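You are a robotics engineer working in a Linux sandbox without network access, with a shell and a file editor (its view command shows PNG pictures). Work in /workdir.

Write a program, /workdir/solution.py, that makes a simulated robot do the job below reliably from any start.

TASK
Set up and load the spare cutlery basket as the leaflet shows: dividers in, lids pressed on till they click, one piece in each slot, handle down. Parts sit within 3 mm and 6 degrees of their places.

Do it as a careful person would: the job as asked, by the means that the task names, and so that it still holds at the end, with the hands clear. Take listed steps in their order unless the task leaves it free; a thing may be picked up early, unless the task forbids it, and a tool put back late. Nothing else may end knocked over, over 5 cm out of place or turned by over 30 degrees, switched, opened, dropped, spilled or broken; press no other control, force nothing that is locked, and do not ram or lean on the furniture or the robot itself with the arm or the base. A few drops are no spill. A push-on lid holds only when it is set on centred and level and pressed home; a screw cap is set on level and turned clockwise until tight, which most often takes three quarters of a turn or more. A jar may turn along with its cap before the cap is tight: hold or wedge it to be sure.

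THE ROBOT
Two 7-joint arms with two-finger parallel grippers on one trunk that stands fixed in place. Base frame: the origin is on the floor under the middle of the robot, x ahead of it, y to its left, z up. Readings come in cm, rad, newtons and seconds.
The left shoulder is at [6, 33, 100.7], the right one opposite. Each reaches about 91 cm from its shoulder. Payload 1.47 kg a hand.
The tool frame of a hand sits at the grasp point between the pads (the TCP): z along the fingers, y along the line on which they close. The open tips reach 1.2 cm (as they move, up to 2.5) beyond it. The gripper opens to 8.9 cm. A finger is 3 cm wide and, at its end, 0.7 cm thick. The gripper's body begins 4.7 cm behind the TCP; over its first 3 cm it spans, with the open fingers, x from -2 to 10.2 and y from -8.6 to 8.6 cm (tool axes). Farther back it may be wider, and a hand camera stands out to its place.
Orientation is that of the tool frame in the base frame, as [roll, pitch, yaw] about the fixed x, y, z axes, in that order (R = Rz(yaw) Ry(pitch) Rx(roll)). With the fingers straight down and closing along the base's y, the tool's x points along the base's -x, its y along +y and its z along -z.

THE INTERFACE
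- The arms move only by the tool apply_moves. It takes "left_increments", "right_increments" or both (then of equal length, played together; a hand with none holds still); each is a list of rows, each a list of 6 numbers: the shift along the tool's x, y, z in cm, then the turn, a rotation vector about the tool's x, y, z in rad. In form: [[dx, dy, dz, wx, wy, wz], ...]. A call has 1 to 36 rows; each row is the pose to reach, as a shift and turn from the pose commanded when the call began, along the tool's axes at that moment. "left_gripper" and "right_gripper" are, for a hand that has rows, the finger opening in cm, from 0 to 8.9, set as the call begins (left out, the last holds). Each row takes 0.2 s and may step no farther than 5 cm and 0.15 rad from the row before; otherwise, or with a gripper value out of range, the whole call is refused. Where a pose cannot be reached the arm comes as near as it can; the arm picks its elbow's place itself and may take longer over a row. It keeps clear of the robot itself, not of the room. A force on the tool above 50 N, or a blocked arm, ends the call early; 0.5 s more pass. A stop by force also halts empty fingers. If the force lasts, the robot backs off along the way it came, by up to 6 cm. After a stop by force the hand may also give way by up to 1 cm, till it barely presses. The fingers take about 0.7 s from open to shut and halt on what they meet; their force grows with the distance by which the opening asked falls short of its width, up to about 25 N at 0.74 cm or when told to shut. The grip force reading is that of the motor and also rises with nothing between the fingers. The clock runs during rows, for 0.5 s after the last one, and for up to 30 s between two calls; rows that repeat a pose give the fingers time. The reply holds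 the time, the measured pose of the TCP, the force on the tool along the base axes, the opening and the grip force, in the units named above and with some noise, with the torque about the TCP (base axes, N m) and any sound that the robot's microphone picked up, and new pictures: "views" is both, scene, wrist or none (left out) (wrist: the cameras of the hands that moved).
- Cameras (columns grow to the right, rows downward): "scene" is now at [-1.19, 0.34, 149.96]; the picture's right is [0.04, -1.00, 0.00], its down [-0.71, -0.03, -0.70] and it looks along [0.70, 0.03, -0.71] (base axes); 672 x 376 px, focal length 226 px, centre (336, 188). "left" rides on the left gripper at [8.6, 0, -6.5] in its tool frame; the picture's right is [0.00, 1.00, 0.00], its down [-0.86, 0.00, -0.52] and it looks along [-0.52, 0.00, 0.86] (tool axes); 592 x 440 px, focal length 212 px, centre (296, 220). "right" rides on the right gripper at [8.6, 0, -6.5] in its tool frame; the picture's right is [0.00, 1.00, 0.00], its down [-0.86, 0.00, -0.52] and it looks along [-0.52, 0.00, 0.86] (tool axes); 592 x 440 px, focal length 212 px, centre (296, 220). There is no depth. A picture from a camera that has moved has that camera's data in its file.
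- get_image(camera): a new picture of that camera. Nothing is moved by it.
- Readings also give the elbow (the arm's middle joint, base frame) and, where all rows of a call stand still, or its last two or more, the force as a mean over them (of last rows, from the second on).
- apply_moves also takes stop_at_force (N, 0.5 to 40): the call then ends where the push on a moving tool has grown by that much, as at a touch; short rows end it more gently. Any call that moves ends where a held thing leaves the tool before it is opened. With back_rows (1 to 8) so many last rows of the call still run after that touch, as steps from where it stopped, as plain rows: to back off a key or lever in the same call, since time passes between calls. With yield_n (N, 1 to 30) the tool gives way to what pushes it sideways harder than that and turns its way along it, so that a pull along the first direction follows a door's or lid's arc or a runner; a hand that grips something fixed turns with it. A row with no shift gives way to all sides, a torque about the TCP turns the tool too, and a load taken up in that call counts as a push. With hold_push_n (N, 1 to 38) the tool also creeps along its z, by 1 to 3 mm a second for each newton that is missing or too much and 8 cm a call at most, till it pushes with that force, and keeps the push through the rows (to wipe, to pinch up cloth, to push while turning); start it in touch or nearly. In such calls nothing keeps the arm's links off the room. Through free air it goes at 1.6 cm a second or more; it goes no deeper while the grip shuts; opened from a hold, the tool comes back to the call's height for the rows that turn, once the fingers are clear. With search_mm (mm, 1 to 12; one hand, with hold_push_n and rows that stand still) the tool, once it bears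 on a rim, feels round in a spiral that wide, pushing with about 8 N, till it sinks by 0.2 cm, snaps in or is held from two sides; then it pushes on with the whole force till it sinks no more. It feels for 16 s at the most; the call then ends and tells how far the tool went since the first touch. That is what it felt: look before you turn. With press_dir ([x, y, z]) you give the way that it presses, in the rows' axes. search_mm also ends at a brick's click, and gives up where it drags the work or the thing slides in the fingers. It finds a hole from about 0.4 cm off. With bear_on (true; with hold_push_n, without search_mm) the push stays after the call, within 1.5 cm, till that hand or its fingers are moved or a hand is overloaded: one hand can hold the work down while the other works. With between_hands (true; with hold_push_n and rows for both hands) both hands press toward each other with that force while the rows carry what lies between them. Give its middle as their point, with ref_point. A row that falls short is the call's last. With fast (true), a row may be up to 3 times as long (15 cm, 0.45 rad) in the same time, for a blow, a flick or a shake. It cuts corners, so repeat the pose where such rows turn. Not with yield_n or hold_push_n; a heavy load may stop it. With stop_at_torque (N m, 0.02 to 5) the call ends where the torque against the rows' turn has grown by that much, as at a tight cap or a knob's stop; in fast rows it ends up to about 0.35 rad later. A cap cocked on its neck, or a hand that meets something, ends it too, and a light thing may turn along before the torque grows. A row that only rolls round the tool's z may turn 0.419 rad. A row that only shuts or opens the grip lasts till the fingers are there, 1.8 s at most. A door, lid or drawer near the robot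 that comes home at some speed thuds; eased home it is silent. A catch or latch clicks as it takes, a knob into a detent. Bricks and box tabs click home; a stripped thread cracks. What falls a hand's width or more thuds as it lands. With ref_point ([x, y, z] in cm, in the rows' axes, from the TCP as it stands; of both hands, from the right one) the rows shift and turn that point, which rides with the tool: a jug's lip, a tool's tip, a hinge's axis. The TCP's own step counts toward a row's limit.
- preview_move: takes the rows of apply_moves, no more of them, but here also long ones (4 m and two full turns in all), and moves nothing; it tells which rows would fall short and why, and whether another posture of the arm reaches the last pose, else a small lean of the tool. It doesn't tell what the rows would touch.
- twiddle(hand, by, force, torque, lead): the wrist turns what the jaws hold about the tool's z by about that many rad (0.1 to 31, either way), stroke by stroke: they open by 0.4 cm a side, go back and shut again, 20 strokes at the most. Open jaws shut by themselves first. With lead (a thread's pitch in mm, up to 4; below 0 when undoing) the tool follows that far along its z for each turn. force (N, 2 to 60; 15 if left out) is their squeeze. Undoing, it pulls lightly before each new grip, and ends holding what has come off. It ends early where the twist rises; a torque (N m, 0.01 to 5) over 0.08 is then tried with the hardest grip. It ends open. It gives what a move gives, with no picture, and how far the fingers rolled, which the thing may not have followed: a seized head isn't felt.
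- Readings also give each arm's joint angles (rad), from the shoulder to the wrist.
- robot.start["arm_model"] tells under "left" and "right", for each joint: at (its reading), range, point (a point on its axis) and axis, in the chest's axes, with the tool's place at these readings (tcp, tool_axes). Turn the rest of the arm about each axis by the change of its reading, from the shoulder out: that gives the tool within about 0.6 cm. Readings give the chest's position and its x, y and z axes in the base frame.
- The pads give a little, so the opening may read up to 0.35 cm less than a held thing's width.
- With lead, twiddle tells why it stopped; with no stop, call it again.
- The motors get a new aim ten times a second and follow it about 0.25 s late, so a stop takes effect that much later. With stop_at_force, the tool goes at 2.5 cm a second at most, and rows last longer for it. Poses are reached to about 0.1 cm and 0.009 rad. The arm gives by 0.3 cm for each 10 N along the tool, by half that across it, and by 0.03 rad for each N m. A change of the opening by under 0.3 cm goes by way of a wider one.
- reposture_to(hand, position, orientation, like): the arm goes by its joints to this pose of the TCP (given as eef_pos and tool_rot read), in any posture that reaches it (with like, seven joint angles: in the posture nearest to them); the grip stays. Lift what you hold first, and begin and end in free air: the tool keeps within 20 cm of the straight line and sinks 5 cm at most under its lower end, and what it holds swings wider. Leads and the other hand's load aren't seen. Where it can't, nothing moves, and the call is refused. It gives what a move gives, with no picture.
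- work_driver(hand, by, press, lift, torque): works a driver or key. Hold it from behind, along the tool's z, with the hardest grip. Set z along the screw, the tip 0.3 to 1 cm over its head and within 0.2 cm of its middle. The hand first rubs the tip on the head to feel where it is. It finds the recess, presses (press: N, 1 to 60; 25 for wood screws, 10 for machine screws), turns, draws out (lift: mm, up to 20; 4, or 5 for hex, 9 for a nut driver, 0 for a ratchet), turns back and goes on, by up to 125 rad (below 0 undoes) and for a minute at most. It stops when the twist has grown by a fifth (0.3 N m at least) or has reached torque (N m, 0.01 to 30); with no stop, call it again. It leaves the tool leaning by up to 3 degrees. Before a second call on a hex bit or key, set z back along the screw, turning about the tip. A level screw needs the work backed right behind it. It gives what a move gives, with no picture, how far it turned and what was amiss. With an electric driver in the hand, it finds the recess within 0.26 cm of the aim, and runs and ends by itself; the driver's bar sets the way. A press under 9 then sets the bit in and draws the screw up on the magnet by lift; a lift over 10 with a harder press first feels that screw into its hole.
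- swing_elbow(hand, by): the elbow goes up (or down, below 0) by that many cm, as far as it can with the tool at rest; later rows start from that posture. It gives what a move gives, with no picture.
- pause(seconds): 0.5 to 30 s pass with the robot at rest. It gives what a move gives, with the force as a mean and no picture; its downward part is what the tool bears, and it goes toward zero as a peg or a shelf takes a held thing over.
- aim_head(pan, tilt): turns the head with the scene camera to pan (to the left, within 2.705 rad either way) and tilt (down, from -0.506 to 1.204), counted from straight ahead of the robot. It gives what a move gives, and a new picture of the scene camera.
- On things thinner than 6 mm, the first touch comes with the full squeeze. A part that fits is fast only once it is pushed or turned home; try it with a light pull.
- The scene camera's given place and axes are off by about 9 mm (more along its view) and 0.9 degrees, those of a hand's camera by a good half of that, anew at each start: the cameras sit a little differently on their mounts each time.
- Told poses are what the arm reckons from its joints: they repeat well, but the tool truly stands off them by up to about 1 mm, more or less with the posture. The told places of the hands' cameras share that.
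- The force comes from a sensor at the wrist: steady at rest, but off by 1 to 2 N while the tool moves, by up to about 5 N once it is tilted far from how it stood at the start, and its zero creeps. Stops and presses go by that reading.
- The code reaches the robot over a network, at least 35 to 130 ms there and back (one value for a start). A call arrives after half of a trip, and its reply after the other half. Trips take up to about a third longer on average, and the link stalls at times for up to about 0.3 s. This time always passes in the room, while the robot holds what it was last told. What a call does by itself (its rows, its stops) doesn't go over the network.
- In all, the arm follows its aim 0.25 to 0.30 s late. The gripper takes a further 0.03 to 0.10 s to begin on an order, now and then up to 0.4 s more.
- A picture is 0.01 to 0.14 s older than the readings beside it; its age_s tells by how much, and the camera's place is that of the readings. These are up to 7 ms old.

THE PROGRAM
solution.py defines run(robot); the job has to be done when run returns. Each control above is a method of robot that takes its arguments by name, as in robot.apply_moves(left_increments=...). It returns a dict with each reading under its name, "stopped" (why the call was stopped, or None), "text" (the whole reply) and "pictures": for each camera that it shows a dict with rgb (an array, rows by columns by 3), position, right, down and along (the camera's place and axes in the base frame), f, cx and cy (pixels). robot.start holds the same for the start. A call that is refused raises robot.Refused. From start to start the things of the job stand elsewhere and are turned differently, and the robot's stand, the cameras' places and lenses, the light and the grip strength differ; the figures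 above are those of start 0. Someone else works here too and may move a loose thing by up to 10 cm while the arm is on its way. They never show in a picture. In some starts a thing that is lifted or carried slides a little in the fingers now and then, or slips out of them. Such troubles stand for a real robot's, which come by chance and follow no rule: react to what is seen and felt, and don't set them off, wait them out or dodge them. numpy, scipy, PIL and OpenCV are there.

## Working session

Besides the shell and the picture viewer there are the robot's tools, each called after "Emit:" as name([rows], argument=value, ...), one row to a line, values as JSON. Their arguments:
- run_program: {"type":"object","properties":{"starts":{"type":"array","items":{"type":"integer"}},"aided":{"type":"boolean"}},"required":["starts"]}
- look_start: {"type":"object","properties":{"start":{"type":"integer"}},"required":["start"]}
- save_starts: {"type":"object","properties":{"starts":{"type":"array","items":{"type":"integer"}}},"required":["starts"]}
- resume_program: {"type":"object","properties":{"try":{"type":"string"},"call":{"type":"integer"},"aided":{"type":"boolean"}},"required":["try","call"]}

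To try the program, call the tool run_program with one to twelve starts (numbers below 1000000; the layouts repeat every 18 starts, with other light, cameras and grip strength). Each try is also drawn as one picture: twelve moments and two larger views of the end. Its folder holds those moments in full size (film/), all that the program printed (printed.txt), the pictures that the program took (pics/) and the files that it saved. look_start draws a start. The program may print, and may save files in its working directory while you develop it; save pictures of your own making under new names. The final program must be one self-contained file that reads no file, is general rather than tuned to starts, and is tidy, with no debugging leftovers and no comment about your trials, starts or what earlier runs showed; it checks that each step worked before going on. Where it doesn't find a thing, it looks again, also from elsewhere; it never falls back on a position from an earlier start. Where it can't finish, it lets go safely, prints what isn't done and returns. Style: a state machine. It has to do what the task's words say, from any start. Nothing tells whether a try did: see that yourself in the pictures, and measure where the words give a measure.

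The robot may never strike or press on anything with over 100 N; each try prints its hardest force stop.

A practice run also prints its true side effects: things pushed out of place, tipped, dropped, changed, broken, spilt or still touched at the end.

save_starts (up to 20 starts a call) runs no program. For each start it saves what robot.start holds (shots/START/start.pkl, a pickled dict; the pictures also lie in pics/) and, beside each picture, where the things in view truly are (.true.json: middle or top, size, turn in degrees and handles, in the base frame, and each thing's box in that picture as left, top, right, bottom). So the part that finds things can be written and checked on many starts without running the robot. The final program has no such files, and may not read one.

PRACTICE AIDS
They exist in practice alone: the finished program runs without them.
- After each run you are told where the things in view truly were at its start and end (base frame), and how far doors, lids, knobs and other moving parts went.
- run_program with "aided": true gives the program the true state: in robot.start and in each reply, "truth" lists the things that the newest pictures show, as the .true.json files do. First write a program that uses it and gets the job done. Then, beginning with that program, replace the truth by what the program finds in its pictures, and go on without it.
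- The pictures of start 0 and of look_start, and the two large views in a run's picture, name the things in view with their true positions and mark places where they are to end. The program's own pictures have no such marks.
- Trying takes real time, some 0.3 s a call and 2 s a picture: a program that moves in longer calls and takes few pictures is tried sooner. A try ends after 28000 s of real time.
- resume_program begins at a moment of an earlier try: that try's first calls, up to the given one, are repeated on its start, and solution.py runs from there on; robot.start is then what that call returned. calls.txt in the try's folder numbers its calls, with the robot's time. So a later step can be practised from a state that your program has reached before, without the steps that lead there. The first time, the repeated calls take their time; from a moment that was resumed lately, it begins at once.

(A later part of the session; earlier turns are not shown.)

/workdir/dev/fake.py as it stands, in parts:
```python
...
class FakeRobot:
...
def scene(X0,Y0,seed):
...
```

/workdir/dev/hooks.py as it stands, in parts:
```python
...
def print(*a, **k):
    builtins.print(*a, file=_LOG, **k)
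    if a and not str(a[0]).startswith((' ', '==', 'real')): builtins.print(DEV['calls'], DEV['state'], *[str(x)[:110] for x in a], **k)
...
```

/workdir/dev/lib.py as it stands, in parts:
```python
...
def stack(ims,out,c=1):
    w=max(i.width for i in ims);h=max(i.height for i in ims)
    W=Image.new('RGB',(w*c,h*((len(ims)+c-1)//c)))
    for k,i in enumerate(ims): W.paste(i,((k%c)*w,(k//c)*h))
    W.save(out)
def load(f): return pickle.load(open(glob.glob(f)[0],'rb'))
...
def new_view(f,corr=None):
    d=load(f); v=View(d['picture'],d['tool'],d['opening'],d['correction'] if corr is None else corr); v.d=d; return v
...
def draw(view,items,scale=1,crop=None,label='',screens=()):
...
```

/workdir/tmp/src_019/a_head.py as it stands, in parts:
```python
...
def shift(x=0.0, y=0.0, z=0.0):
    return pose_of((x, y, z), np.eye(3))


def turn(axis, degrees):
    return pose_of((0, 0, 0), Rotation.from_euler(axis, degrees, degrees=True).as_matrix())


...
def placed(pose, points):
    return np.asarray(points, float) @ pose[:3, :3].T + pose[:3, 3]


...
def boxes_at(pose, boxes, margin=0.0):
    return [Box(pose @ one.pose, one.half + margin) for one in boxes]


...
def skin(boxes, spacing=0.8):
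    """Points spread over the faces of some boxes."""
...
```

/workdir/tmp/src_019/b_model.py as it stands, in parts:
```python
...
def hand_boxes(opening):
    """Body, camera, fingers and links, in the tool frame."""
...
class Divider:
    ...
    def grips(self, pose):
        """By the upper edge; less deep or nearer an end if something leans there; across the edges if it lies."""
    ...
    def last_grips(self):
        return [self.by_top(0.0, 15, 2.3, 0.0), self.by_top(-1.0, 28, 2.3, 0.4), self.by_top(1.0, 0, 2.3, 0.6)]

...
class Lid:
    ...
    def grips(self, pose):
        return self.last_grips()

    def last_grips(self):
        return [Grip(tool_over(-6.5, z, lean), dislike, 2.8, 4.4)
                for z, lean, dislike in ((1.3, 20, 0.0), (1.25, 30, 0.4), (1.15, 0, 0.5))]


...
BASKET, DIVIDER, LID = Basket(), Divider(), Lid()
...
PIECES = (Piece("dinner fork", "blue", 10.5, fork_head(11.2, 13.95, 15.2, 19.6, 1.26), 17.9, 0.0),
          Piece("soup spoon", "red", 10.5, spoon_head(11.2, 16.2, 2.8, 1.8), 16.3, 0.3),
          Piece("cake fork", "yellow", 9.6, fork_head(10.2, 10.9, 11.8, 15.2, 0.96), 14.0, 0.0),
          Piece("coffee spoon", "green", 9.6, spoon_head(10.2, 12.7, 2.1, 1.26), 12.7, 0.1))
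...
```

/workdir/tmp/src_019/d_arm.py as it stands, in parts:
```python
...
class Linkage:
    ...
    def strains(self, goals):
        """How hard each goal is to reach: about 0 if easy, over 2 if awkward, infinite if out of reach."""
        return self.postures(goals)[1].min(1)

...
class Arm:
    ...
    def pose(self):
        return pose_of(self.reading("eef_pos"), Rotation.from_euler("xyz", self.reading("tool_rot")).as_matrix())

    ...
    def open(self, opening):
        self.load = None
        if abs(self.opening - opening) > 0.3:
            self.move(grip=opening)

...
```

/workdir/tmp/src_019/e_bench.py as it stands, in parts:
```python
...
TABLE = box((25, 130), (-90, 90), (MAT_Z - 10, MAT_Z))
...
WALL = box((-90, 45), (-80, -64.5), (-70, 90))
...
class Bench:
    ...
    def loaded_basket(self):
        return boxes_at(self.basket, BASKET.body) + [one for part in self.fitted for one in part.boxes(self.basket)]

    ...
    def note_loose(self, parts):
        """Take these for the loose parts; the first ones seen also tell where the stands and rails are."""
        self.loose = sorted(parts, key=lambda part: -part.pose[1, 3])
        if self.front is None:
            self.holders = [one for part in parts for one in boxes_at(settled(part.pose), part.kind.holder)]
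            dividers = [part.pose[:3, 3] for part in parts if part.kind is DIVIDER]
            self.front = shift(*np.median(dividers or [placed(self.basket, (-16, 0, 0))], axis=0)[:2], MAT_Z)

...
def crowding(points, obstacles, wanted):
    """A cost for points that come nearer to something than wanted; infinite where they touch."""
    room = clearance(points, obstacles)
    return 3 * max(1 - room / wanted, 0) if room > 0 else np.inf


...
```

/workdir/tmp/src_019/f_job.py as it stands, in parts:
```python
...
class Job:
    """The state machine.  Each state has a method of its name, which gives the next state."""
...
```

View /workdir/tmp/a.png

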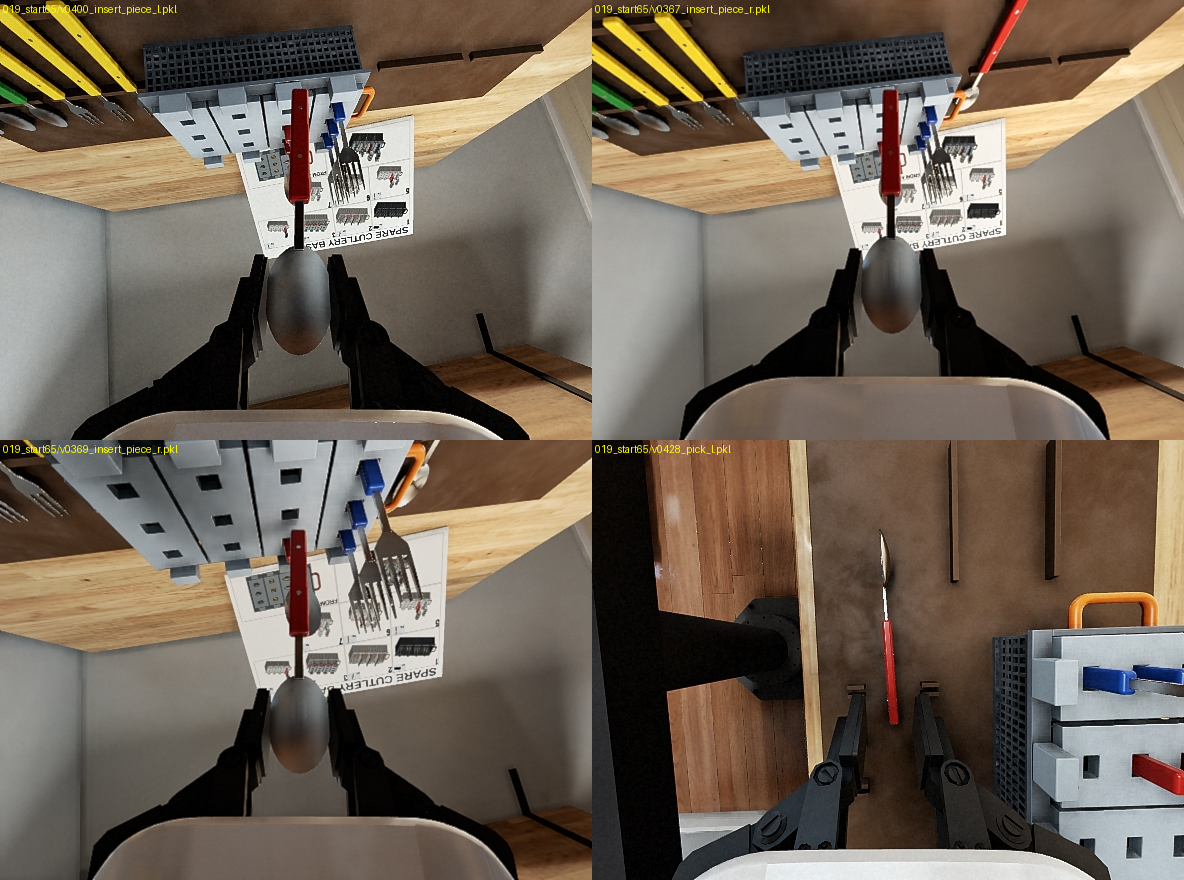

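```bash
cd /workdir && grep -h calibration runs/019_start6[0-9]/log.txt runs/019_start7*/log.txt | cut -c1-140; grep -n "match moved\|HELD\|^==" runs/019_start65/log.txt | grep -A5 "== insert_piece" | cut -c1-150 | head -50; python3 dev/tl.py 019_start65 118 128 v | cut -c1-170
```

```text
     calibration [ 0.1  -0.18  1.1  -0.37 -0.02 -0.08] basket [59.03 -7.25 74.79  0.    0.    0.09] share 0.90 4
     calibration [-0.27 -0.62 -0.62 -0.79  0.22 -0.02] basket [59.19 -7.4  74.8  -0.    0.   -0.  ] share 0.94 4
     calibration [-0.05 -0.33  0.21 -0.15 -0.55 -0.37] basket [69.08 -7.27 74.8   0.    0.   -0.06] share 0.86 4
     calibration [-0.32  0.59  1.01 -0.19 -0.66 -0.01] basket [69.2  -7.31 74.79  0.    0.   -0.06] share 0.83 4
     calibration [-0.21  0.2   0.46  0.07 -0.26  0.05] basket [ 64.13 -17.25  74.8    0.     0.    -0.08] share 0.85 4
     calibration [-0.04 -0.01  0.3   0.1   0.67  0.06] basket [ 64.14 -17.45  74.8   -0.     0.    -0.  ] share 0.92 4
     calibration [ 0.05  0.4  -0.23 -0.15 -0.06 -0.07] basket [74.14 -2.4  74.8  -0.    0.    0.16] share 0.86 4
     calibration [ 0.28  0.04 -0.8   0.36 -0.74  0.03] basket [73.95 -2.57 74.79  0.    0.   -0.27] share 0.94 4
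     calibration [ 0.19 -0.09  0.3  -0.55 -0.37 -0.11] basket [ 63.88 -12.29  74.8   -0.     0.     0.29] share 0.76 4
     calibration [ 0.46  0.01 -0.21 -0.09  0.1  -0.3 ] basket [ 63.98 -12.4   74.8   -0.     0.     0.06] share 0.91 4
     calibration [-0.12  0.05 -1.6   0.35 -0.23  0.01] basket [ 64.01 -12.2   74.8    0.     0.     0.14] share 0.91 4
     calibration [-0.21 -0.37 -0.52 -0.23  0.25 -0.04] basket [ 64.2  -12.31  74.8   -0.     0.     0.07] share 0.95 4
     calibration [-0.26 -0.36  0.67 -0.19  0.44 -0.16] basket [64.08 -2.32 74.79  0.    0.    0.45] share 0.82 4
     calibration [ 0.2  -0.6   0.17  0.06  0.15 -0.58] basket [64.05 -2.28 74.8  -0.    0.    0.2 ] share 0.93 4
     calibration [ 0.32 -0.14 -0.43 -0.38  0.12  0.01] basket [59.07 -2.38 74.8  -0.    0.   -0.13] share 0.90 4
     calibration [-0.41  0.4  -0.53 -0.02  0.   -0.19] basket [59.06 -2.24 74.81 -0.    0.    0.02] share 0.90 4
     calibration [-0.17  0.04 -0.1   0.5  -0.15  0.28] basket [64.08  2.75 74.8  -0.    0.    0.06] share 0.81 4
     calibration [-0.05  0.14 -0.69 -0.28  0.37  0.58] basket [64.2   2.77 74.8  -0.    0.    0.11] share 0.73 4
     calibration [ 0.22 -0.25 -0.37  0.04 -0.45 -0.43] basket [79.17 -7.4  74.8  -0.    0.    0.12] share 0.81 4
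     calibration [-0.43 -0.08  0.73 -0.21 -0.13 -0.28] basket [79.01 -7.28 74.8   0.    0.   -0.15] share 0.92 3
     calibration [-1.11 -0.79 -0.71 -0.92  0.63  0.59] basket [64.56 -7.47 74.81 -0.   -0.   -0.11] share 0.49 4
     calibration [-0.54 -0.08  0.33 -0.38 -0.06  0.43] basket [64.15 -7.34 74.8   0.    0.   -0.14] share 0.78 4
     calibration [-0.1  -0.03  0.49  0.23  0.77  0.35] basket [64.1  -7.5  74.8  -0.    0.   -0.18] share 0.89 4
     calibration [ 0.04 -0.36  0.65  0.13 -0.12  0.41] basket [79.08  2.71 74.8   0.    0.    0.1 ] share 0.92 4
     calibration [-0.05 -0.12 -0.17  0.14 -0.07  0.12] basket [79.17  2.56 74.8  -0.    0.   -0.04] share 0.96 4
453:== insert_piece dinner fork 1 (call 232, cpu 94, real 841)
461:     HELD dinner fork truth - model [ 0.26 -0.13  0.02] truth -88.0 16 model [ 145.54  -73.08 -144.58]
462:     match moved [0. 0. 0.] [0. 0. 0.]
470:     HELD dinner fork truth - model [ 0.24 -0.04  0.04] truth -88.0 16 model [ 144.97  -72.79 -143.89]
471:     match moved [0. 0. 0.] [0. 0. 0.]
484:== choose dinner fork 2 (call 246, cpu 97, real 887)
--
519:== insert_piece dinner fork 2 (call 264, cpu 104, real 944)
527:     HELD dinner fork truth - model [ 0.26 -0.04  0.  ] truth -88.0 17 model [ 145.16  -72.65 -144.19]
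528:     match moved [0. 0. 0.] [0. 0. 0.]
537:     HELD dinner fork truth - model [ 0.24 -0.12 -0.01] truth -88.0 16 model [ 145.55  -73.14 -144.51]
538:     match moved [0. 0. 0.] [0. 0. 0.]
552:== choose dinner fork 3 (call 278, cpu 107, real 1001)
--
585:== insert_piece dinner fork 3 (call 296, cpu 112, real 1054)
593:     HELD dinner fork truth - model [ 0.28 -0.   -0.06] truth -88.0 16 model [ 146.07  -72.75 -145.02]
594:     match moved [0.15 0.   0.  ] [-0.  1. -0.]
604:     HELD dinner fork truth - model [ 0.33 -0.1  -0.11] truth -88.0 16 model [ 144.57  -72.71 -143.51]
605:     match moved [-0.15  0.   -0.  ] [0. 0. 0.]
620:== choose soup spoon 1 (call 310, cpu 116, real 1107)
--
659:== insert_piece soup spoon 1 (call 329, cpu 123, real 1167)
667:     HELD soup spoon truth - model [ 0.63 -0.04  0.16] truth -89.0 19 model [ 145.34  -72.86 -144.47]
668:     match moved [-0. -0.  0.] [ 0. -3. -0.]
676:     HELD soup spoon truth - model [ 0.23 -0.11  0.14] truth -88.0 16 model [ 145.17  -72.92 -143.75]
677:     match moved [ 0.15 -0.    0.  ] [-0.  1. -0.]
690:== choose soup spoon 2 (call 343, cpu 126, real 1217)
--
726:== insert_piece soup spoon 2 (call 361, cpu 134, real 1270)
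734:     HELD soup spoon truth - model [ 0.29 -0.04 -0.01] truth -88.0 17 model [ 144.38  -73.15 -143.26]
735:     match moved [0. 0. 0.] [0. 0. 0.]
744:     HELD soup spoon truth - model [ 0.28 -0.06 -0.06] truth -88.0 17 model [ 144.86  -72.71 -143.76]
745:     match moved [-0.15 -0.    0.  ] [0. 0. 0.]
759:== choose soup spoon 3 (call 375, cpu 137, real 1317)
--
795:== insert_piece soup spoon 3 (call 395, cpu 144, real 1377)
802:     HELD soup spoon truth - model [0.12 0.13 0.16] truth -88.0 18 model [ 145.44  -72.89 -144.2 ]
803:     match moved [1.2 0.  0. ] [-0. 11.  0.]
806:== recover soup spoon 3 (call 400, cpu 145, real 1392)
808:== lay_down soup spoon 3 (call 401, cpu 145, real 1393)
815:== choose soup spoon 3 (call 407, cpu 149, real 1418)
  118 t261 l app 21 [64.86, -3.31, 86.4] F [-0.5, 0.5, 2.6] w 2.59 heard: snap stopped in row 20 (left hand): the force on the too
  119 t263 l app 4 [60.12, -3.19, 91.58] F [-0.2, 0.1, 0.0] w 2.59
     T slotted lid [64.2, -3.4, 83.7] -90.0 0 [82.6, 84.8]
 fit lid share 0.83 at [64.28 -3.29 82.65] [-0.23 0.41 -0.1 ]
 plan right [49.03 -0.04 74.84 -0.02 -0.55 2.52] cost 3.09 (0, np.int64(0), np.False_)
== pick lid 2 (call 120
  121 t265 r app 1 [34.93, -44.24, 105.26] F [-0.3, -0.3, -0.1] w 4.4
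  122 t268 l rep  [34.87, 44.26, 105.28] F [0.0, -0.3, -0.4] w 2.59
  123 t272 r rep  [41.66, -0.28, 87.46] F [-0.3, -0.3, 0.0] w 4.4
 fit lid share 0.85 at [48.77 -0.13 74.94] [0.21 0.2 2.35]
 fit lid share 0.85 at [48.77 -0.13 74.95] [0.22 0.21 2.35]
  125 t274 r app 3 [41.48, -0.47, 81.49] F [-0.1, -0.1, 0.0] w 4.4
  126 t277 r app 9 [41.45, -0.38, 78.54] F [-0.3, -0.1, -0.3] w 4.4
  127 t278 r app 1 [41.44, -0.39, 78.54] F [-0.3, -0.2, -0.2] w 0.0
lid 2: the fingers did not get hold of the lid
```

```bash
cd /workdir && cat > tmp/d4.py <<'EOF'
import sys; sys.path.insert(0,'dev')
from lib import *
v=new_view('runs/019_start65/v0400*'); pose=v.tool@v.d['load'][2]; k=PIECES[1]
print(v.focal, v.centre)
a=draw(v,[(pose,k),(pose,k.head)],2,(200,60,400,380))
w=new_view('runs/019_start65/v0367*'); p2=w.tool@w.d['load'][2]
b=draw(w,[(p2,k),(p2,k.head)],2,(200,60,400,380))
ims=[a,b]
for f in ('runs/019_start65/v0124*','runs/019_start65/v013[0-9]*search*'):
    ims.append(Image.fromarray(load(f)['picture']['rgb']))
W=Image.new('RGB',(1400,880)); W.paste(a,(0,0)); W.paste(b,(400,0)); W.paste(ims[2],(800,0)); W.paste(ims[3],(800,440)); W.save('tmp/a.png')
EOF
ls runs/019_start65/v01[2-4]*; sed -i 's/v013\[0-9\]\*search/v014[0-9]*search/' tmp/d4.py; python3 tmp/d4.py; python3 dev/tl.py 019_start65 128 152 | cut -c1-150
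```

```text
runs/019_start65/v0120_press_lid_l.pkl
runs/019_start65/v0124_pick_r.pkl
runs/019_start65/v0132_find_basket_r.pkl
runs/019_start65/v0137_search_r.pkl
runs/019_start65/v0139_search_r.pkl
runs/019_start65/v0143_search_l.pkl
runs/019_start65/v0147_pick_r.pkl
211.5 [295.5 219.5]
 plan right [51.13 1.92 74.77 0.45 -0.98 1.44] cost 3.07 (0, np.int64(0), np.False_)
== pick lid 2 (call 143
 fit lid share 0.94 at [51.09 1.79 74.92] [0.21 0.24 1.8 ]
 fit lid share 0.93 at [51.09 1.79 74.92] [0.22 0.23 1.81]
== set_lid lid 2 (call 151
```

View /workdir/tmp/a.png

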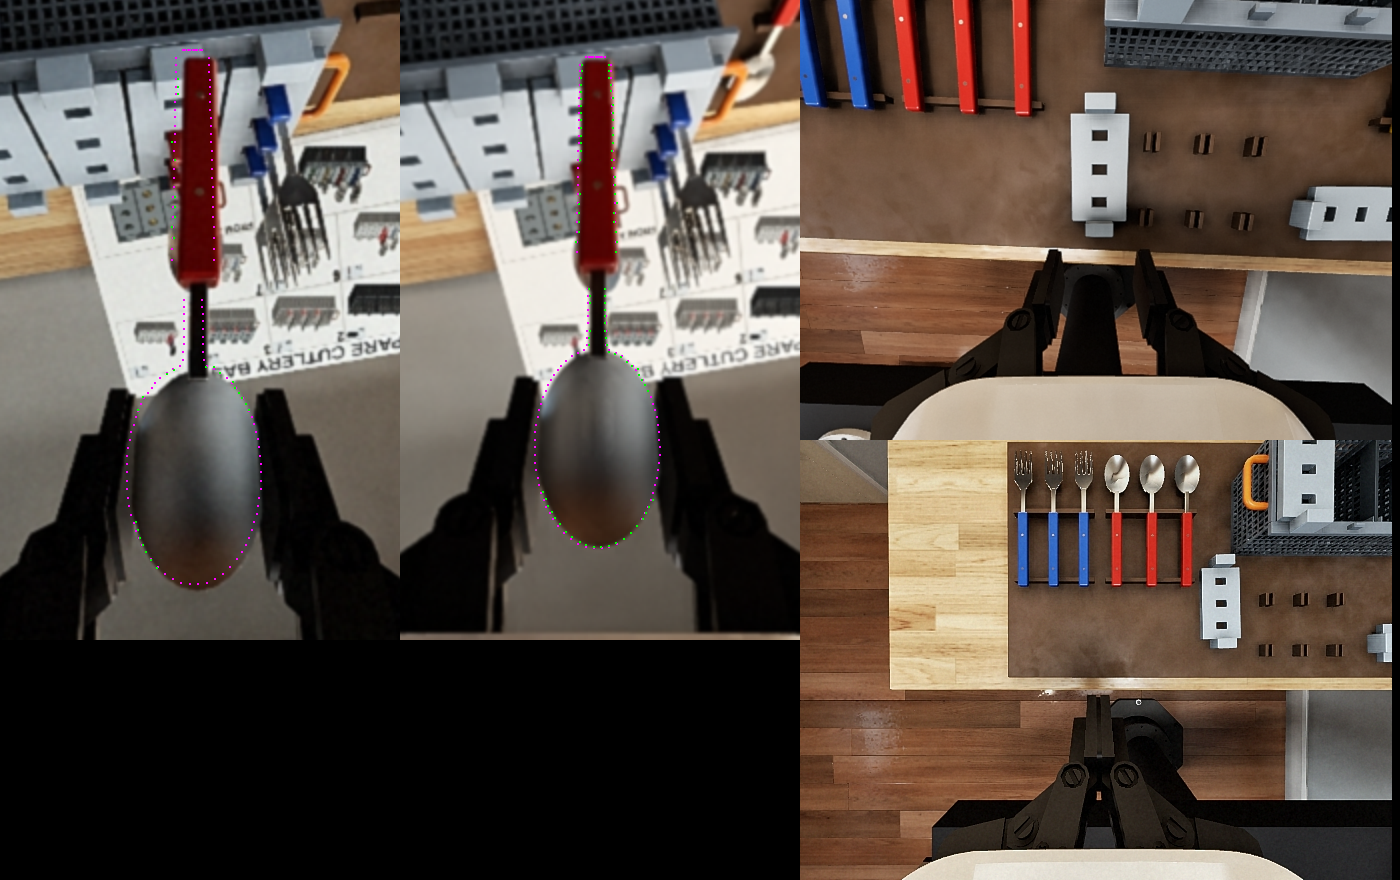

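```bash
cd /workdir && python3 dev/tl.py 019_start69 626 700 | cut -c1-170; ls runs/019_start69/v06[3-9]*
```

```text
  627 t1417 r app 17 [63.11, 7.71, 77.82] F [-0.1, -0.6, 0.2] w 1.4 stopped in row 12 (right hand): the force on the tool changed 
 plan left [63.06 5.04 75.25 0. 0. 90. ] cost 3.57 (0, np.int64(0), np.False_)
== pick coffee spoon 1 (call 629
     T coffee spoon [63.1, 12.5, 75.3] 0.0 90 [74.7, 75.8]
 fit coffee spoon share 0.90 at [63.03 12.51 75.18] [ 0.03 -0.62 88.95]
 fit coffee spoon share 0.90 at [63.03 12.51 75.06] [ 0.16 0.2 88.98]
 match moved [0. 0. 0.2] [ 0. -0. 0.]
 fit coffee spoon share 0.90 at [63.03 12.53 75.29] [-0. -0. 88.98]
coffee spoon 1: the part slipped out of the fingers
 plan left [60.18 2.22 76.19 -0. 0. 89.91] cost 3.48 (0, np.int64(0), np.False_)
== pick coffee spoon 1 (call 652
     T coffee spoon [60.2, 10.4, 75.3] 179.0 90 [74.8, 75.8]
 fit coffee spoon share 0.93 at [60.17 10.4 75.14] [-0.09 -0.35 88.83]
 fit coffee spoon share 0.93 at [60.17 10.39 75.14] [-0.09 -0.42 88.83]
 match moved [0. 0. 0.] [0. 0. 0.]
 fit coffee spoon share 0.93 at [60.17 10.4 75.09] [-0. -0. 88.82]
== hand_over coffee spoon 1 (call 659
     T coffee spoon [63.1, -16.0, 81.9] 0.0 90 [81.3, 82.4]
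 HELD coffee spoon truth - model [ 0.05 -0.06 0.13] truth 0.0 90 model [ 0.08 -0.3 -89.97]
 HELD coffee spoon truth - model [ 0.05 -0.06 0.13] truth 0.0 90 model [ 0.08 -0.3 -89.97]
 match moved [0. 0. 0.] [-0. 1. -0.]
 fit coffee spoon share 0.75 at [ 63.01 -15.86 81.71] [ 0.09 0.69 -89.82]
 fit Head share 0.86 at [63.03 -8.64 81.79] [ 0.09 0.61 -89.8 ]
== insert_piece coffee spoon 1 (call 671
     T coffee spoon [67.2, -18.0, 94.2] 94.0 18 [86.8, 101.5]
 HELD coffee spoon truth - model [-0.12 0.07 -0.07] truth 94.0 18 model [ 144.89 -72.89 -142.74]
 match moved [-0.15 -0. 0. ] [-0. -1. 0.]
 fit coffee spoon share 0.98 at [ 67.45 -18.02 94.15] [ 147.91 -72.25 -145.92]
 twist 0.5
     T coffee spoon [81.1, -17.5, 92.7] 94.0 17 [85.3, 100.1]
 HELD coffee spoon truth - model [-0.26 -0.08 0.06] truth 94.0 17 model [ 145.05 -72.78 -142.93]
 match moved [0. 0. 0.] [0. 0. 0.]
 fit coffee spoon share 0.93 at [ 81.42 -17.52 92.63] [ 146.72 -72.54 -144.68]
 twist 1.0
 fit lid share 0.72 at [ 79.72 -16.58 82.7 ] [ 0. -0. 0.73]
  679 t1523 r app 21 [79.51, -18.53, 96.44] F [-0.2, -1.1, 0.9] w 2.41 stopped in row 16 (right hand): the force on the tool chang
     T coffee spoon [83.1, -16.4, 82.6] 91.0 0 [75.2, 90.0]
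 plan right [ 68.73 -41.53 76.2 0.01 -0. 0.19] cost 8.34 (0, np.int64(0), np.True_)
== pick coffee spoon 2 (call 684
     T coffee spoon [75.9, -41.5, 76.2] -90.0 90 [75.7, 76.7]
     T coffee spoon [75.9, -45.9, 76.2] -90.0 90 [75.7, 76.7]
 fit coffee spoon share 0.88 at [ 70.7 -41.64 76.2 ] [ -0. 0.95 -179.59]
 fit coffee spoon share 1.00 at [ 70.67 -46.03 76.3 ] [ -0.11 -0.49 179.79]
 fit coffee spoon share 0.88 at [ 75.9 -41.6 76.29] [ 0.01 -0.93 0.41]
 match moved [0. 0. 0.2] [0. 0. 0.]
 fit coffee spoon share 0.85 at [ 75.91 -41.6 76.35] [ 0. -0. 0.46]
== lay_down coffee spoon 2 (call 691
  696 t1567 r app 17 [63.03, 7.7, 77.74] F [-0.3, -0.6, 0.3] w 1.4 stopped in row 12 (right hand): the force on the tool changed b
 plan left [63.06 5.04 75.25 0. 0. 90. ] cost 3.53 (0, np.int64(0), np.False_)
== pick coffee spoon 2 (call 698
     T coffee spoon [63.0, 12.5, 75.3] 0.0 90 [74.7, 75.8]
 fit coffee spoon share 0.82 at [62.94 12.46 75.14] [-0.01 -0.7 89.65]
 fit coffee spoon share 0.90 at [62.98 12.47 74.98] [ 0.09 0.76 89.17]
 match moved [0. 0. 0.2] [-0. 0. -0.]
 fit coffee spoon share 0.89 at [62.97 12.48 75.25] [ 0. -0. 89.29]
runs/019_start69/v0632_pick_l.pkl
runs/019_start69/v0642_find_basket_r.pkl
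runs/019_start69/v0644_inspect_r.pkl
runs/019_start69/v0646_search_r.pkl
runs/019_start69/v0648_search_r.pkl
runs/019_start69/v0652_search_l.pkl
runs/019_start69/v0655_pick_l.pkl
runs/019_start69/v0665_hand_over_l.pkl
runs/019_start69/v0666_hand_over_r.pkl
runs/019_start69/v0676_insert_piece_r.pkl
runs/019_start69/v0678_insert_piece_r.pkl
runs/019_start69/v0684_insert_piece_r.pkl
runs/019_start69/v0687_pick_r.pkl
```

```bash
cd /workdir && cat > tmp/d5.py <<'EOF'
import sys; sys.path.insert(0,'dev')
from lib import *
fs=['v0632*','v0655*','v0666*','v0676*']+[os.path.basename(f) for f in sorted(glob.glob('runs/019_start69/v07*hand_over_r*'))[:1]+sorted(glob.glob('runs/019_start69/v07*insert_piece*'))[:1]]
ims=[]
for f in fs:
    d=load('runs/019_start69/'+f); im=Image.fromarray(d['picture']['rgb']).crop((226,40,366,380)).resize((280,680),Image.LANCZOS); ImageDraw.Draw(im).text((3,3),f,fill=(255,255,0)); ims.append(im)
stack(ims,'tmp/a.png',6)
EOF
python3 tmp/d5.py
```

```text
(no output)
```

View /workdir/tmp/a.png

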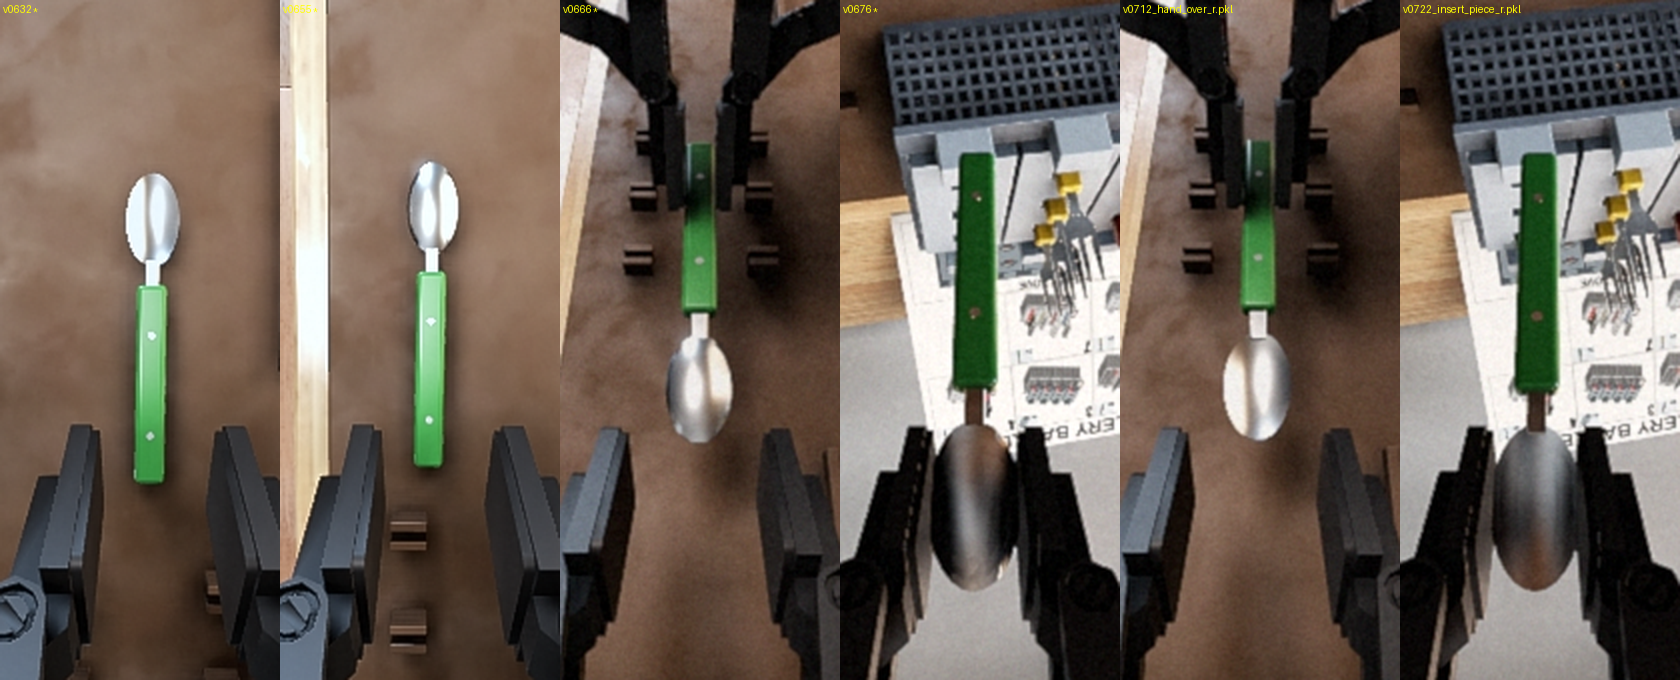

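```bash
cd /workdir && ls runs | head -20; ls runs/001*/ runs/001*/pics | head -40; python3 -c "
import json;d=json.load(open('shots/0/pics/000_scene.true.json')) if __import__('os').path.exists('shots/0/pics/000_scene.true.json') else None
print(json.dumps(d)[:900])"; ls shots/0 shots/0/pics
```

```text
002_start1
003_start2
004_start6
005_start6
006_start6
007_start6
008_start6
009_start0
009_start17
009_start6
009_start8
010_start0
010_start1
010_start6
010_start8
011_start0
011_start1
011_start6
011_start8
012_start0
{"time_s": 0.0, "things": [{"name": "basket divider", "centre": [63.0, -0.3, 78.4], "size": [0.4, 10.2, 7.3], "yaw": -90.0, "tilt": 0, "foot_top_z": [74.8, 82.1], "box": [339, 187, 341, 216]}, {"name": "basket divider", "centre": [63.0, -5.5, 78.4], "size": [0.4, 10.2, 7.3], "yaw": -90.0, "tilt": 0, "foot_top_z": [74.8, 82.1], "box": [351, 188, 354, 217]}, {"name": "basket divider", "centre": [63.0, -10.7, 78.4], "size": [0.4, 10.2, 7.3], "yaw": -90.0, "tilt": 0, "foot_top_z": [74.8, 82.1], "box": [363, 188, 367, 217]}, {"name": "dinner fork", "centre": [78.3, 36.0, 76.2], "size": [2.5, 0.9, 19.6], "yaw": -90.0, "tilt": 90, "foot_top_z": [75.8, 76.7], "box": [258, 166, 272, 194]}, {"name": "dinner fork", "centre": [78.3, 31.6, 76.2], "size": [2.5, 0.9, 19.6], "yaw": -90.0, "tilt": 90, "foot_top_z": [75.8, 76.7], "box": [268, 166, 281, 194]}, {"name": "dinner fork", "centre": [78.3, 27.2,
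shots/0:
pics
start.pkl

shots/0/pics:
000_left.json
000_left.png
000_left.true.json
000_right.json
000_right.png
000_right.true.json
000_scene.json
000_scene.png
000_scene.true.jsonls: cannot access 'runs/001*/': No such file or directory
ls: cannot access 'runs/001*/pics': No such file or directory
```

```bash
cd /workdir && ls runs/002_start1 runs/002_start1/pics runs/003_start2/pics | head -70; grep -n -i "leaf" dev/*.py | head
```

```text
runs/002_start1:
pics

runs/002_start1/pics:
000_left.json
000_left.png
000_right.json
000_right.png
000_scene.json
000_scene.png

runs/003_start2/pics:
000_left.json
000_left.png
000_right.json
000_right.png
000_scene.json
000_scene.png
002_scene.json
002_scene.png
003_right.json
003_right.png
003_scene.json
003_scene.png
004_right.json
004_right.png
005_right.json
005_right.png
006_right.json
006_right.png
008_right.json
008_right.png
009_right.json
009_right.png
010_right.json
010_right.png
012_right.json
012_right.png
013_right.json
013_right.png
014_right.json
014_right.png
015_right.json
015_right.png
017_right.json
017_right.png
018_right.json
018_right.png
019_right.json
019_right.png
021_right.json
021_right.png
021_scene.json
021_scene.png
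```

```bash
cd /workdir && python3 - <<'EOF'
import json,glob
for f in sorted(glob.glob('runs/003_start2/pics/*_right.json')+glob.glob('runs/003_start2/pics/*_left.json')):
    d=json.load(open(f)); print(f[21:],{k:d[k] for k in d if k in('position','along','pos','position_cm','forward','looks_along')} or list(d))
EOF
```

```text
000_left.json {'position': [33.26, 32.9, 108.54], 'along': [0.5167, 0.0005, -0.8562]}
000_right.json {'position': [30.33, -4.45, 114.81], 'along': [0.5153, -0.0008, -0.8569]}
003_right.json {'position': [39.49, 4.51, 109.63], 'along': [0.9872, -0.0031, -0.1591]}
004_right.json {'position': [55.52, 4.41, 109.6], 'along': [0.9871, -0.003, -0.16]}
005_right.json {'position': [59.52, 12.41, 109.72], 'along': [0.9878, -0.0019, -0.1555]}
006_right.json {'position': [59.5, -3.54, 109.57], 'along': [0.9878, -0.002, -0.1556]}
008_right.json {'position': [59.5, -3.58, 99.7], 'along': [0.9879, -0.0022, -0.1553]}
009_right.json {'position': [59.54, 12.53, 99.64], 'along': [0.9877, -0.0023, -0.1564]}
010_right.json {'position': [51.31, 4.43, 111.57], 'along': [0.5199, -0.0012, -0.8542]}
012_right.json {'position': [51.28, 4.44, 111.54], 'along': [0.519, -0.0019, -0.8547]}
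013_right.json {'position': [53.33, 4.37, 105.93], 'along': [0.5184, -0.0024, -0.8551]}
014_right.json {'position': [44.15, 4.42, 99.77], 'along': [0.7783, -0.0022, -0.6279]}
015_right.json {'position': [34.25, 4.42, 91.91], 'along': [0.7786, -0.0021, -0.6276]}
017_right.json {'position': [33.53, -17.68, 93.77], 'along': [0.7782, 0.0021, -0.6281]}
018_right.json {'position': [36.26, -17.55, 86.29], 'along': [0.778, -0.0005, -0.6282]}
019_right.json {'position': [46.92, -22.63, 92.27], 'along': [0.7773, 0.0003, -0.6292]}
021_right.json {'position': [23.1, -22.58, 104.82], 'along': [0.78, 0.0018, -0.6258]}
```

```bash
cd /workdir && python3 - <<'EOF'
from PIL import Image
a=Image.open('runs/003_start2/pics/008_right.png'); print(a.size)
b=Image.open('runs/003_start2/pics/006_right.png')
W=Image.new('RGB',(1480,1100)); W.paste(a.resize((1480,1100),Image.LANCZOS)); W.save('tmp/a.png')
EOF
```

```text
(592, 440)
```

View /workdir/tmp/a.png

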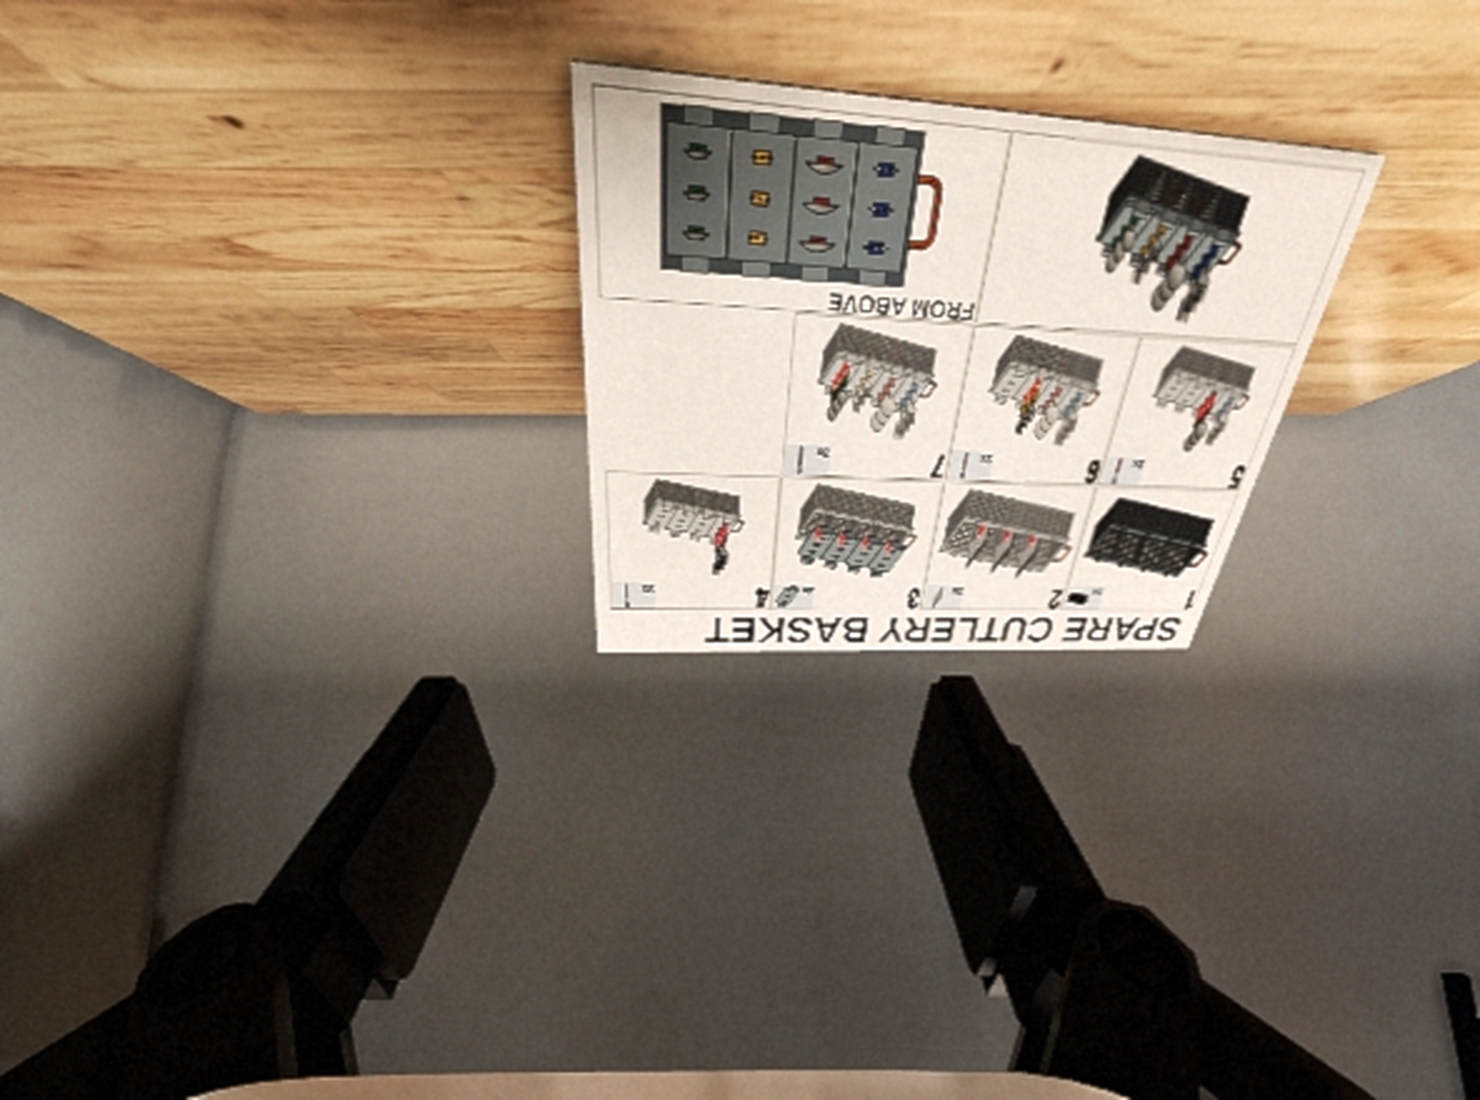

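```bash
cd /workdir && cat > tmp/g1.py <<'EOF'
import sys; sys.path.insert(0,'/workdir/dev')
from fake import *
from multiprocessing import Pool
def one(a):
    X0,Y0,gi,ki=a
    R=FakeRobot(False); job=Job(R); B,parts=scene(X0,Y0,0); b=job.bench; b.basket=b.home=B; b.note_loose([p for p in parts if p.kind is not LID])
    for a in job.arms: a.linkage.wall_y=placed(b.home,WALL.pose[:3,3]+WALL.half)[1]
    b.loose=[p for p in b.loose if p.kind is not DIVIDER]
    kind=PIECES[ki]; giver,taker=job.arms[::-1] if ki==1 else job.arms; side=taker.sign
    held=kind.grips(shift(50,0,75.25))[gi]; ht=turn('x',180)@held.tool; grip=kind.last_grips()[0]
    opts=list(product(range(0,360,30),(0,30,60,80),(0,60,-60,90,-90),(14,20),(-6,6)))
    offers=[b.front@shift(0,y,z)@turn('z',way*side)@turn('y',-pitch)@turn('x',180+roll*side)@shift(-9) for way,pitch,roll,z,y in opts]
    giving=boxes_at(ht,hand_boxes(held.opening))
    points, obstacles = skin(giving + boxes_at(grip.tool, hand_boxes(grip.opening)), 2.5), [TABLE] + b.loaded_basket()
    wr = placed(ht, (0, 0, -20)) - placed(grip.tool, (0, 0, -20))
    c=np.array([max(12 - giver.sign * o[1, :3] @ wr, 0)+crowding(placed(o, points), obstacles, 2.5) for o in offers])
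    ok=np.flatnonzero(c<2)
    c[c>=2]=np.inf
    c[ok]+=giver.linkage.strains(np.array([offers[i]@ht for i in ok]))+taker.linkage.strains(np.array([offers[i]@grip.tool for i in ok]))
    print((X0,Y0,gi,ki),*[f'{opts[i]}:{c[i]:.1f}' for i in np.argsort(c)[:6]],flush=True)
    return c
with Pool(2) as P: r=P.map(one,[(x,y,g,k) for x,y in ((43,-5.5),(48,-15.5),(53,-.5),(63,4.5)) for g in (0,1,2) for k in (1,3)],1)
np.save('tmp/g1.npy',np.array(r))
EOF
export OMP_NUM_THREADS=1; time python3 tmp/g1.py
```

```text
(43, -5.5, 0, 1) (60, 0, 0, 20, 6):0.2 (90, 0, 0, 20, 6):0.3 (30, 60, 90, 20, -6):0.3 (60, 30, 0, 20, 6):0.4 (120, 0, -60, 14, 6):0.4 (60, 60, 60, 20, -6):0.4
(43, -5.5, 0, 3) (60, 30, 0, 20, -6):0.2 (90, 0, -60, 20, -6):0.3 (120, 0, -60, 20, -6):0.3 (90, 0, 0, 20, -6):0.3 (30, 30, 60, 14, -6):0.3 (90, 0, 0, 20, 6):0.3
(43, -5.5, 1, 1) (60, 0, 0, 20, 6):0.2 (60, 30, 0, 14, 6):0.3 (90, 0, 0, 20, 6):0.3 (30, 60, 90, 20, -6):0.3 (120, 80, 0, 20, -6):0.3 (30, 30, 90, 14, -6):0.3
(43, -5.5, 1, 3) (120, 0, -60, 20, -6):0.2 (90, 0, 0, 20, -6):0.2 (60, 0, 60, 14, -6):0.3 (90, 0, 0, 20, 6):0.3 (60, 0, 60, 20, -6):0.3 (30, 80, 90, 20, 6):0.3
(43, -5.5, 2, 1) (60, 80, 60, 20, -6):0.2 (30, 80, 90, 20, -6):0.2 (60, 30, 0, 20, 6):0.2 (30, 80, 90, 20, 6):0.2 (60, 80, 60, 20, 6):0.2 (60, 30, 0, 14, 6):0.2
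(48, -15.5, 0, 1) (60, 0, 0, 20, 6):0.3 (30, 60, 90, 20, -6):0.3 (60, 30, 0, 14, 6):0.3 (150, 30, -90, 20, -6):0.3 (30, 60, 60, 20, -6):0.3 (30, 30, 90, 20, -6):0.4
(43, -5.5, 2, 3) (120, 30, -60, 20, -6):0.2 (60, 30, 0, 20, 6):0.2 (30, 80, 90, 20, 6):0.2 (60, 80, 60, 20, 6):0.3 (120, 80, 0, 20, 6):0.3 (90, 30, 0, 20, -6):0.3
(48, -15.5, 0, 3) (60, 30, 0, 20, 6):0.2 (120, 0, -60, 20, -6):0.2 (60, 30, 0, 20, -6):0.2 (90, 0, 0, 20, -6):0.2 (120, 30, -60, 20, -6):0.3 (120, 30, -60, 14, -6):0.3
(48, -15.5, 1, 1) (60, 0, 0, 20, 6):0.3 (120, 60, 0, 20, -6):0.3 (30, 60, 90, 20, -6):0.3 (30, 30, 90, 14, -6):0.3 (30, 60, 60, 20, -6):0.3 (30, 60, 60, 14, -6):0.3
(48, -15.5, 1, 3) (120, 30, -60, 20, -6):0.2 (120, 0, -60, 20, -6):0.2 (60, 60, 0, 20, -6):0.2 (120, 30, -60, 14, -6):0.2 (90, 30, -60, 20, -6):0.2 (90, 0, 0, 20, -6):0.2
(48, -15.5, 2, 1) (180, 80, -90, 20, -6):0.2 (30, 80, 90, 20, 6):0.2 (60, 80, 60, 20, 6):0.2 (150, 80, -60, 20, -6):0.2 (120, 60, 0, 20, -6):0.2 (60, 80, 60, 20, -6):0.2
(48, -15.5, 2, 3) (120, 30, -60, 14, -6):0.2 (120, 30, -60, 20, -6):0.2 (120, 60, -60, 20, -6):0.2 (90, 60, -60, 20, -6):0.2 (90, 30, 0, 14, -6):0.2 (90, 30, 0, 20, -6):0.2
(53, -0.5, 0, 1) (90, 0, -60, 20, 6):0.2 (60, 30, 0, 14, 6):0.2 (60, 30, 0, 20, 6):0.3 (90, 0, -60, 20, -6):0.3 (90, 0, 0, 20, 6):0.3 (120, 0, -60, 14, 6):0.3
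(53, -0.5, 0, 3) (90, 0, -60, 20, -6):0.2 (60, 30, 0, 20, -6):0.3 (90, 0, 0, 20, -6):0.3 (60, 60, 0, 14, -6):0.3 (60, 60, 0, 20, -6):0.4 (30, 60, 90, 20, 6):0.4
(53, -0.5, 1, 1) (120, 0, -60, 14, 6):0.3 (60, 60, 0, 20, 6):0.3 (60, 60, 0, 14, 6):0.3 (90, 0, 0, 20, 6):0.3 (90, 0, -60, 20, 6):0.3 (90, 0, -60, 20, -6):0.3
(53, -0.5, 1, 3) (60, 60, 0, 20, -6):0.3 (60, 60, 0, 14, -6):0.3 (90, 0, 0, 20, -6):0.3 (180, 80, -60, 20, 6):0.3 (90, 0, -60, 20, -6):0.3 (120, 0, -60, 20, -6):0.3
(53, -0.5, 2, 1) (90, 30, -60, 14, 6):0.2 (90, 30, -60, 20, -6):0.2 (90, 30, -60, 20, 6):0.2 (30, 80, 90, 20, -6):0.2 (60, 80, 60, 20, -6):0.2 (120, 0, -60, 14, 6):0.2
(53, -0.5, 2, 3) (90, 30, -60, 20, 6):0.2 (90, 30, -60, 20, -6):0.2 (30, 80, 90, 20, 6):0.2 (60, 80, 60, 20, 6):0.2 (60, 30, 0, 20, -6):0.2 (120, 80, 0, 20, 6):0.2
(63, 4.5, 0, 1) (90, 0, 0, 20, 6):0.3 (90, 0, 0, 20, -6):0.3 (60, 30, 60, 14, 6):0.3 (120, 0, -60, 14, 6):0.3 (30, 60, 90, 20, -6):0.4 (60, 30, 60, 20, 6):0.4
(63, 4.5, 0, 3) (30, 60, 90, 20, 6):0.3 (90, 0, 0, 20, -6):0.3 (60, 0, 60, 14, -6):0.4 (60, 30, 60, 14, -6):0.4 (90, 80, 0, 20, 6):0.4 (60, 30, 60, 20, -6):0.4
(63, 4.5, 1, 1) (120, 30, -60, 14, 6):0.3 (120, 30, -60, 20, 6):0.3 (120, 0, -60, 14, 6):0.3 (90, 0, 0, 20, 6):0.3 (120, 60, -60, 20, 6):0.3 (120, 60, -60, 14, 6):0.3
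(63, 4.5, 1, 3) (90, 0, 0, 20, -6):0.3 (30, 60, 90, 20, 6):0.3 (90, 80, 0, 20, 6):0.3 (120, 30, -60, 14, -6):0.4 (90, 30, 0, 20, -6):0.4 (120, 30, -60, 20, -6):0.4
(63, 4.5, 2, 1) (120, 0, -60, 14, 6):0.2 (120, 0, -60, 20, 6):0.2 (120, 30, -60, 14, 6):0.2 (90, 30, 0, 14, 6):0.3 (120, 30, -60, 20, 6):0.3 (90, 30, 0, 20, 6):0.3
(63, 4.5, 2, 3) (180, 30, -90, 20, 6):0.2 (180, 30, -60, 20, 6):0.3 (180, 60, -90, 20, 6):0.3 (180, 80, -90, 20, 6):0.3 (150, 80, -60, 20, 6):0.3 (90, 80, 0, 20, 6):0.3
real	0m22.935s
user	0m42.242s
sys	0m0.859s
```

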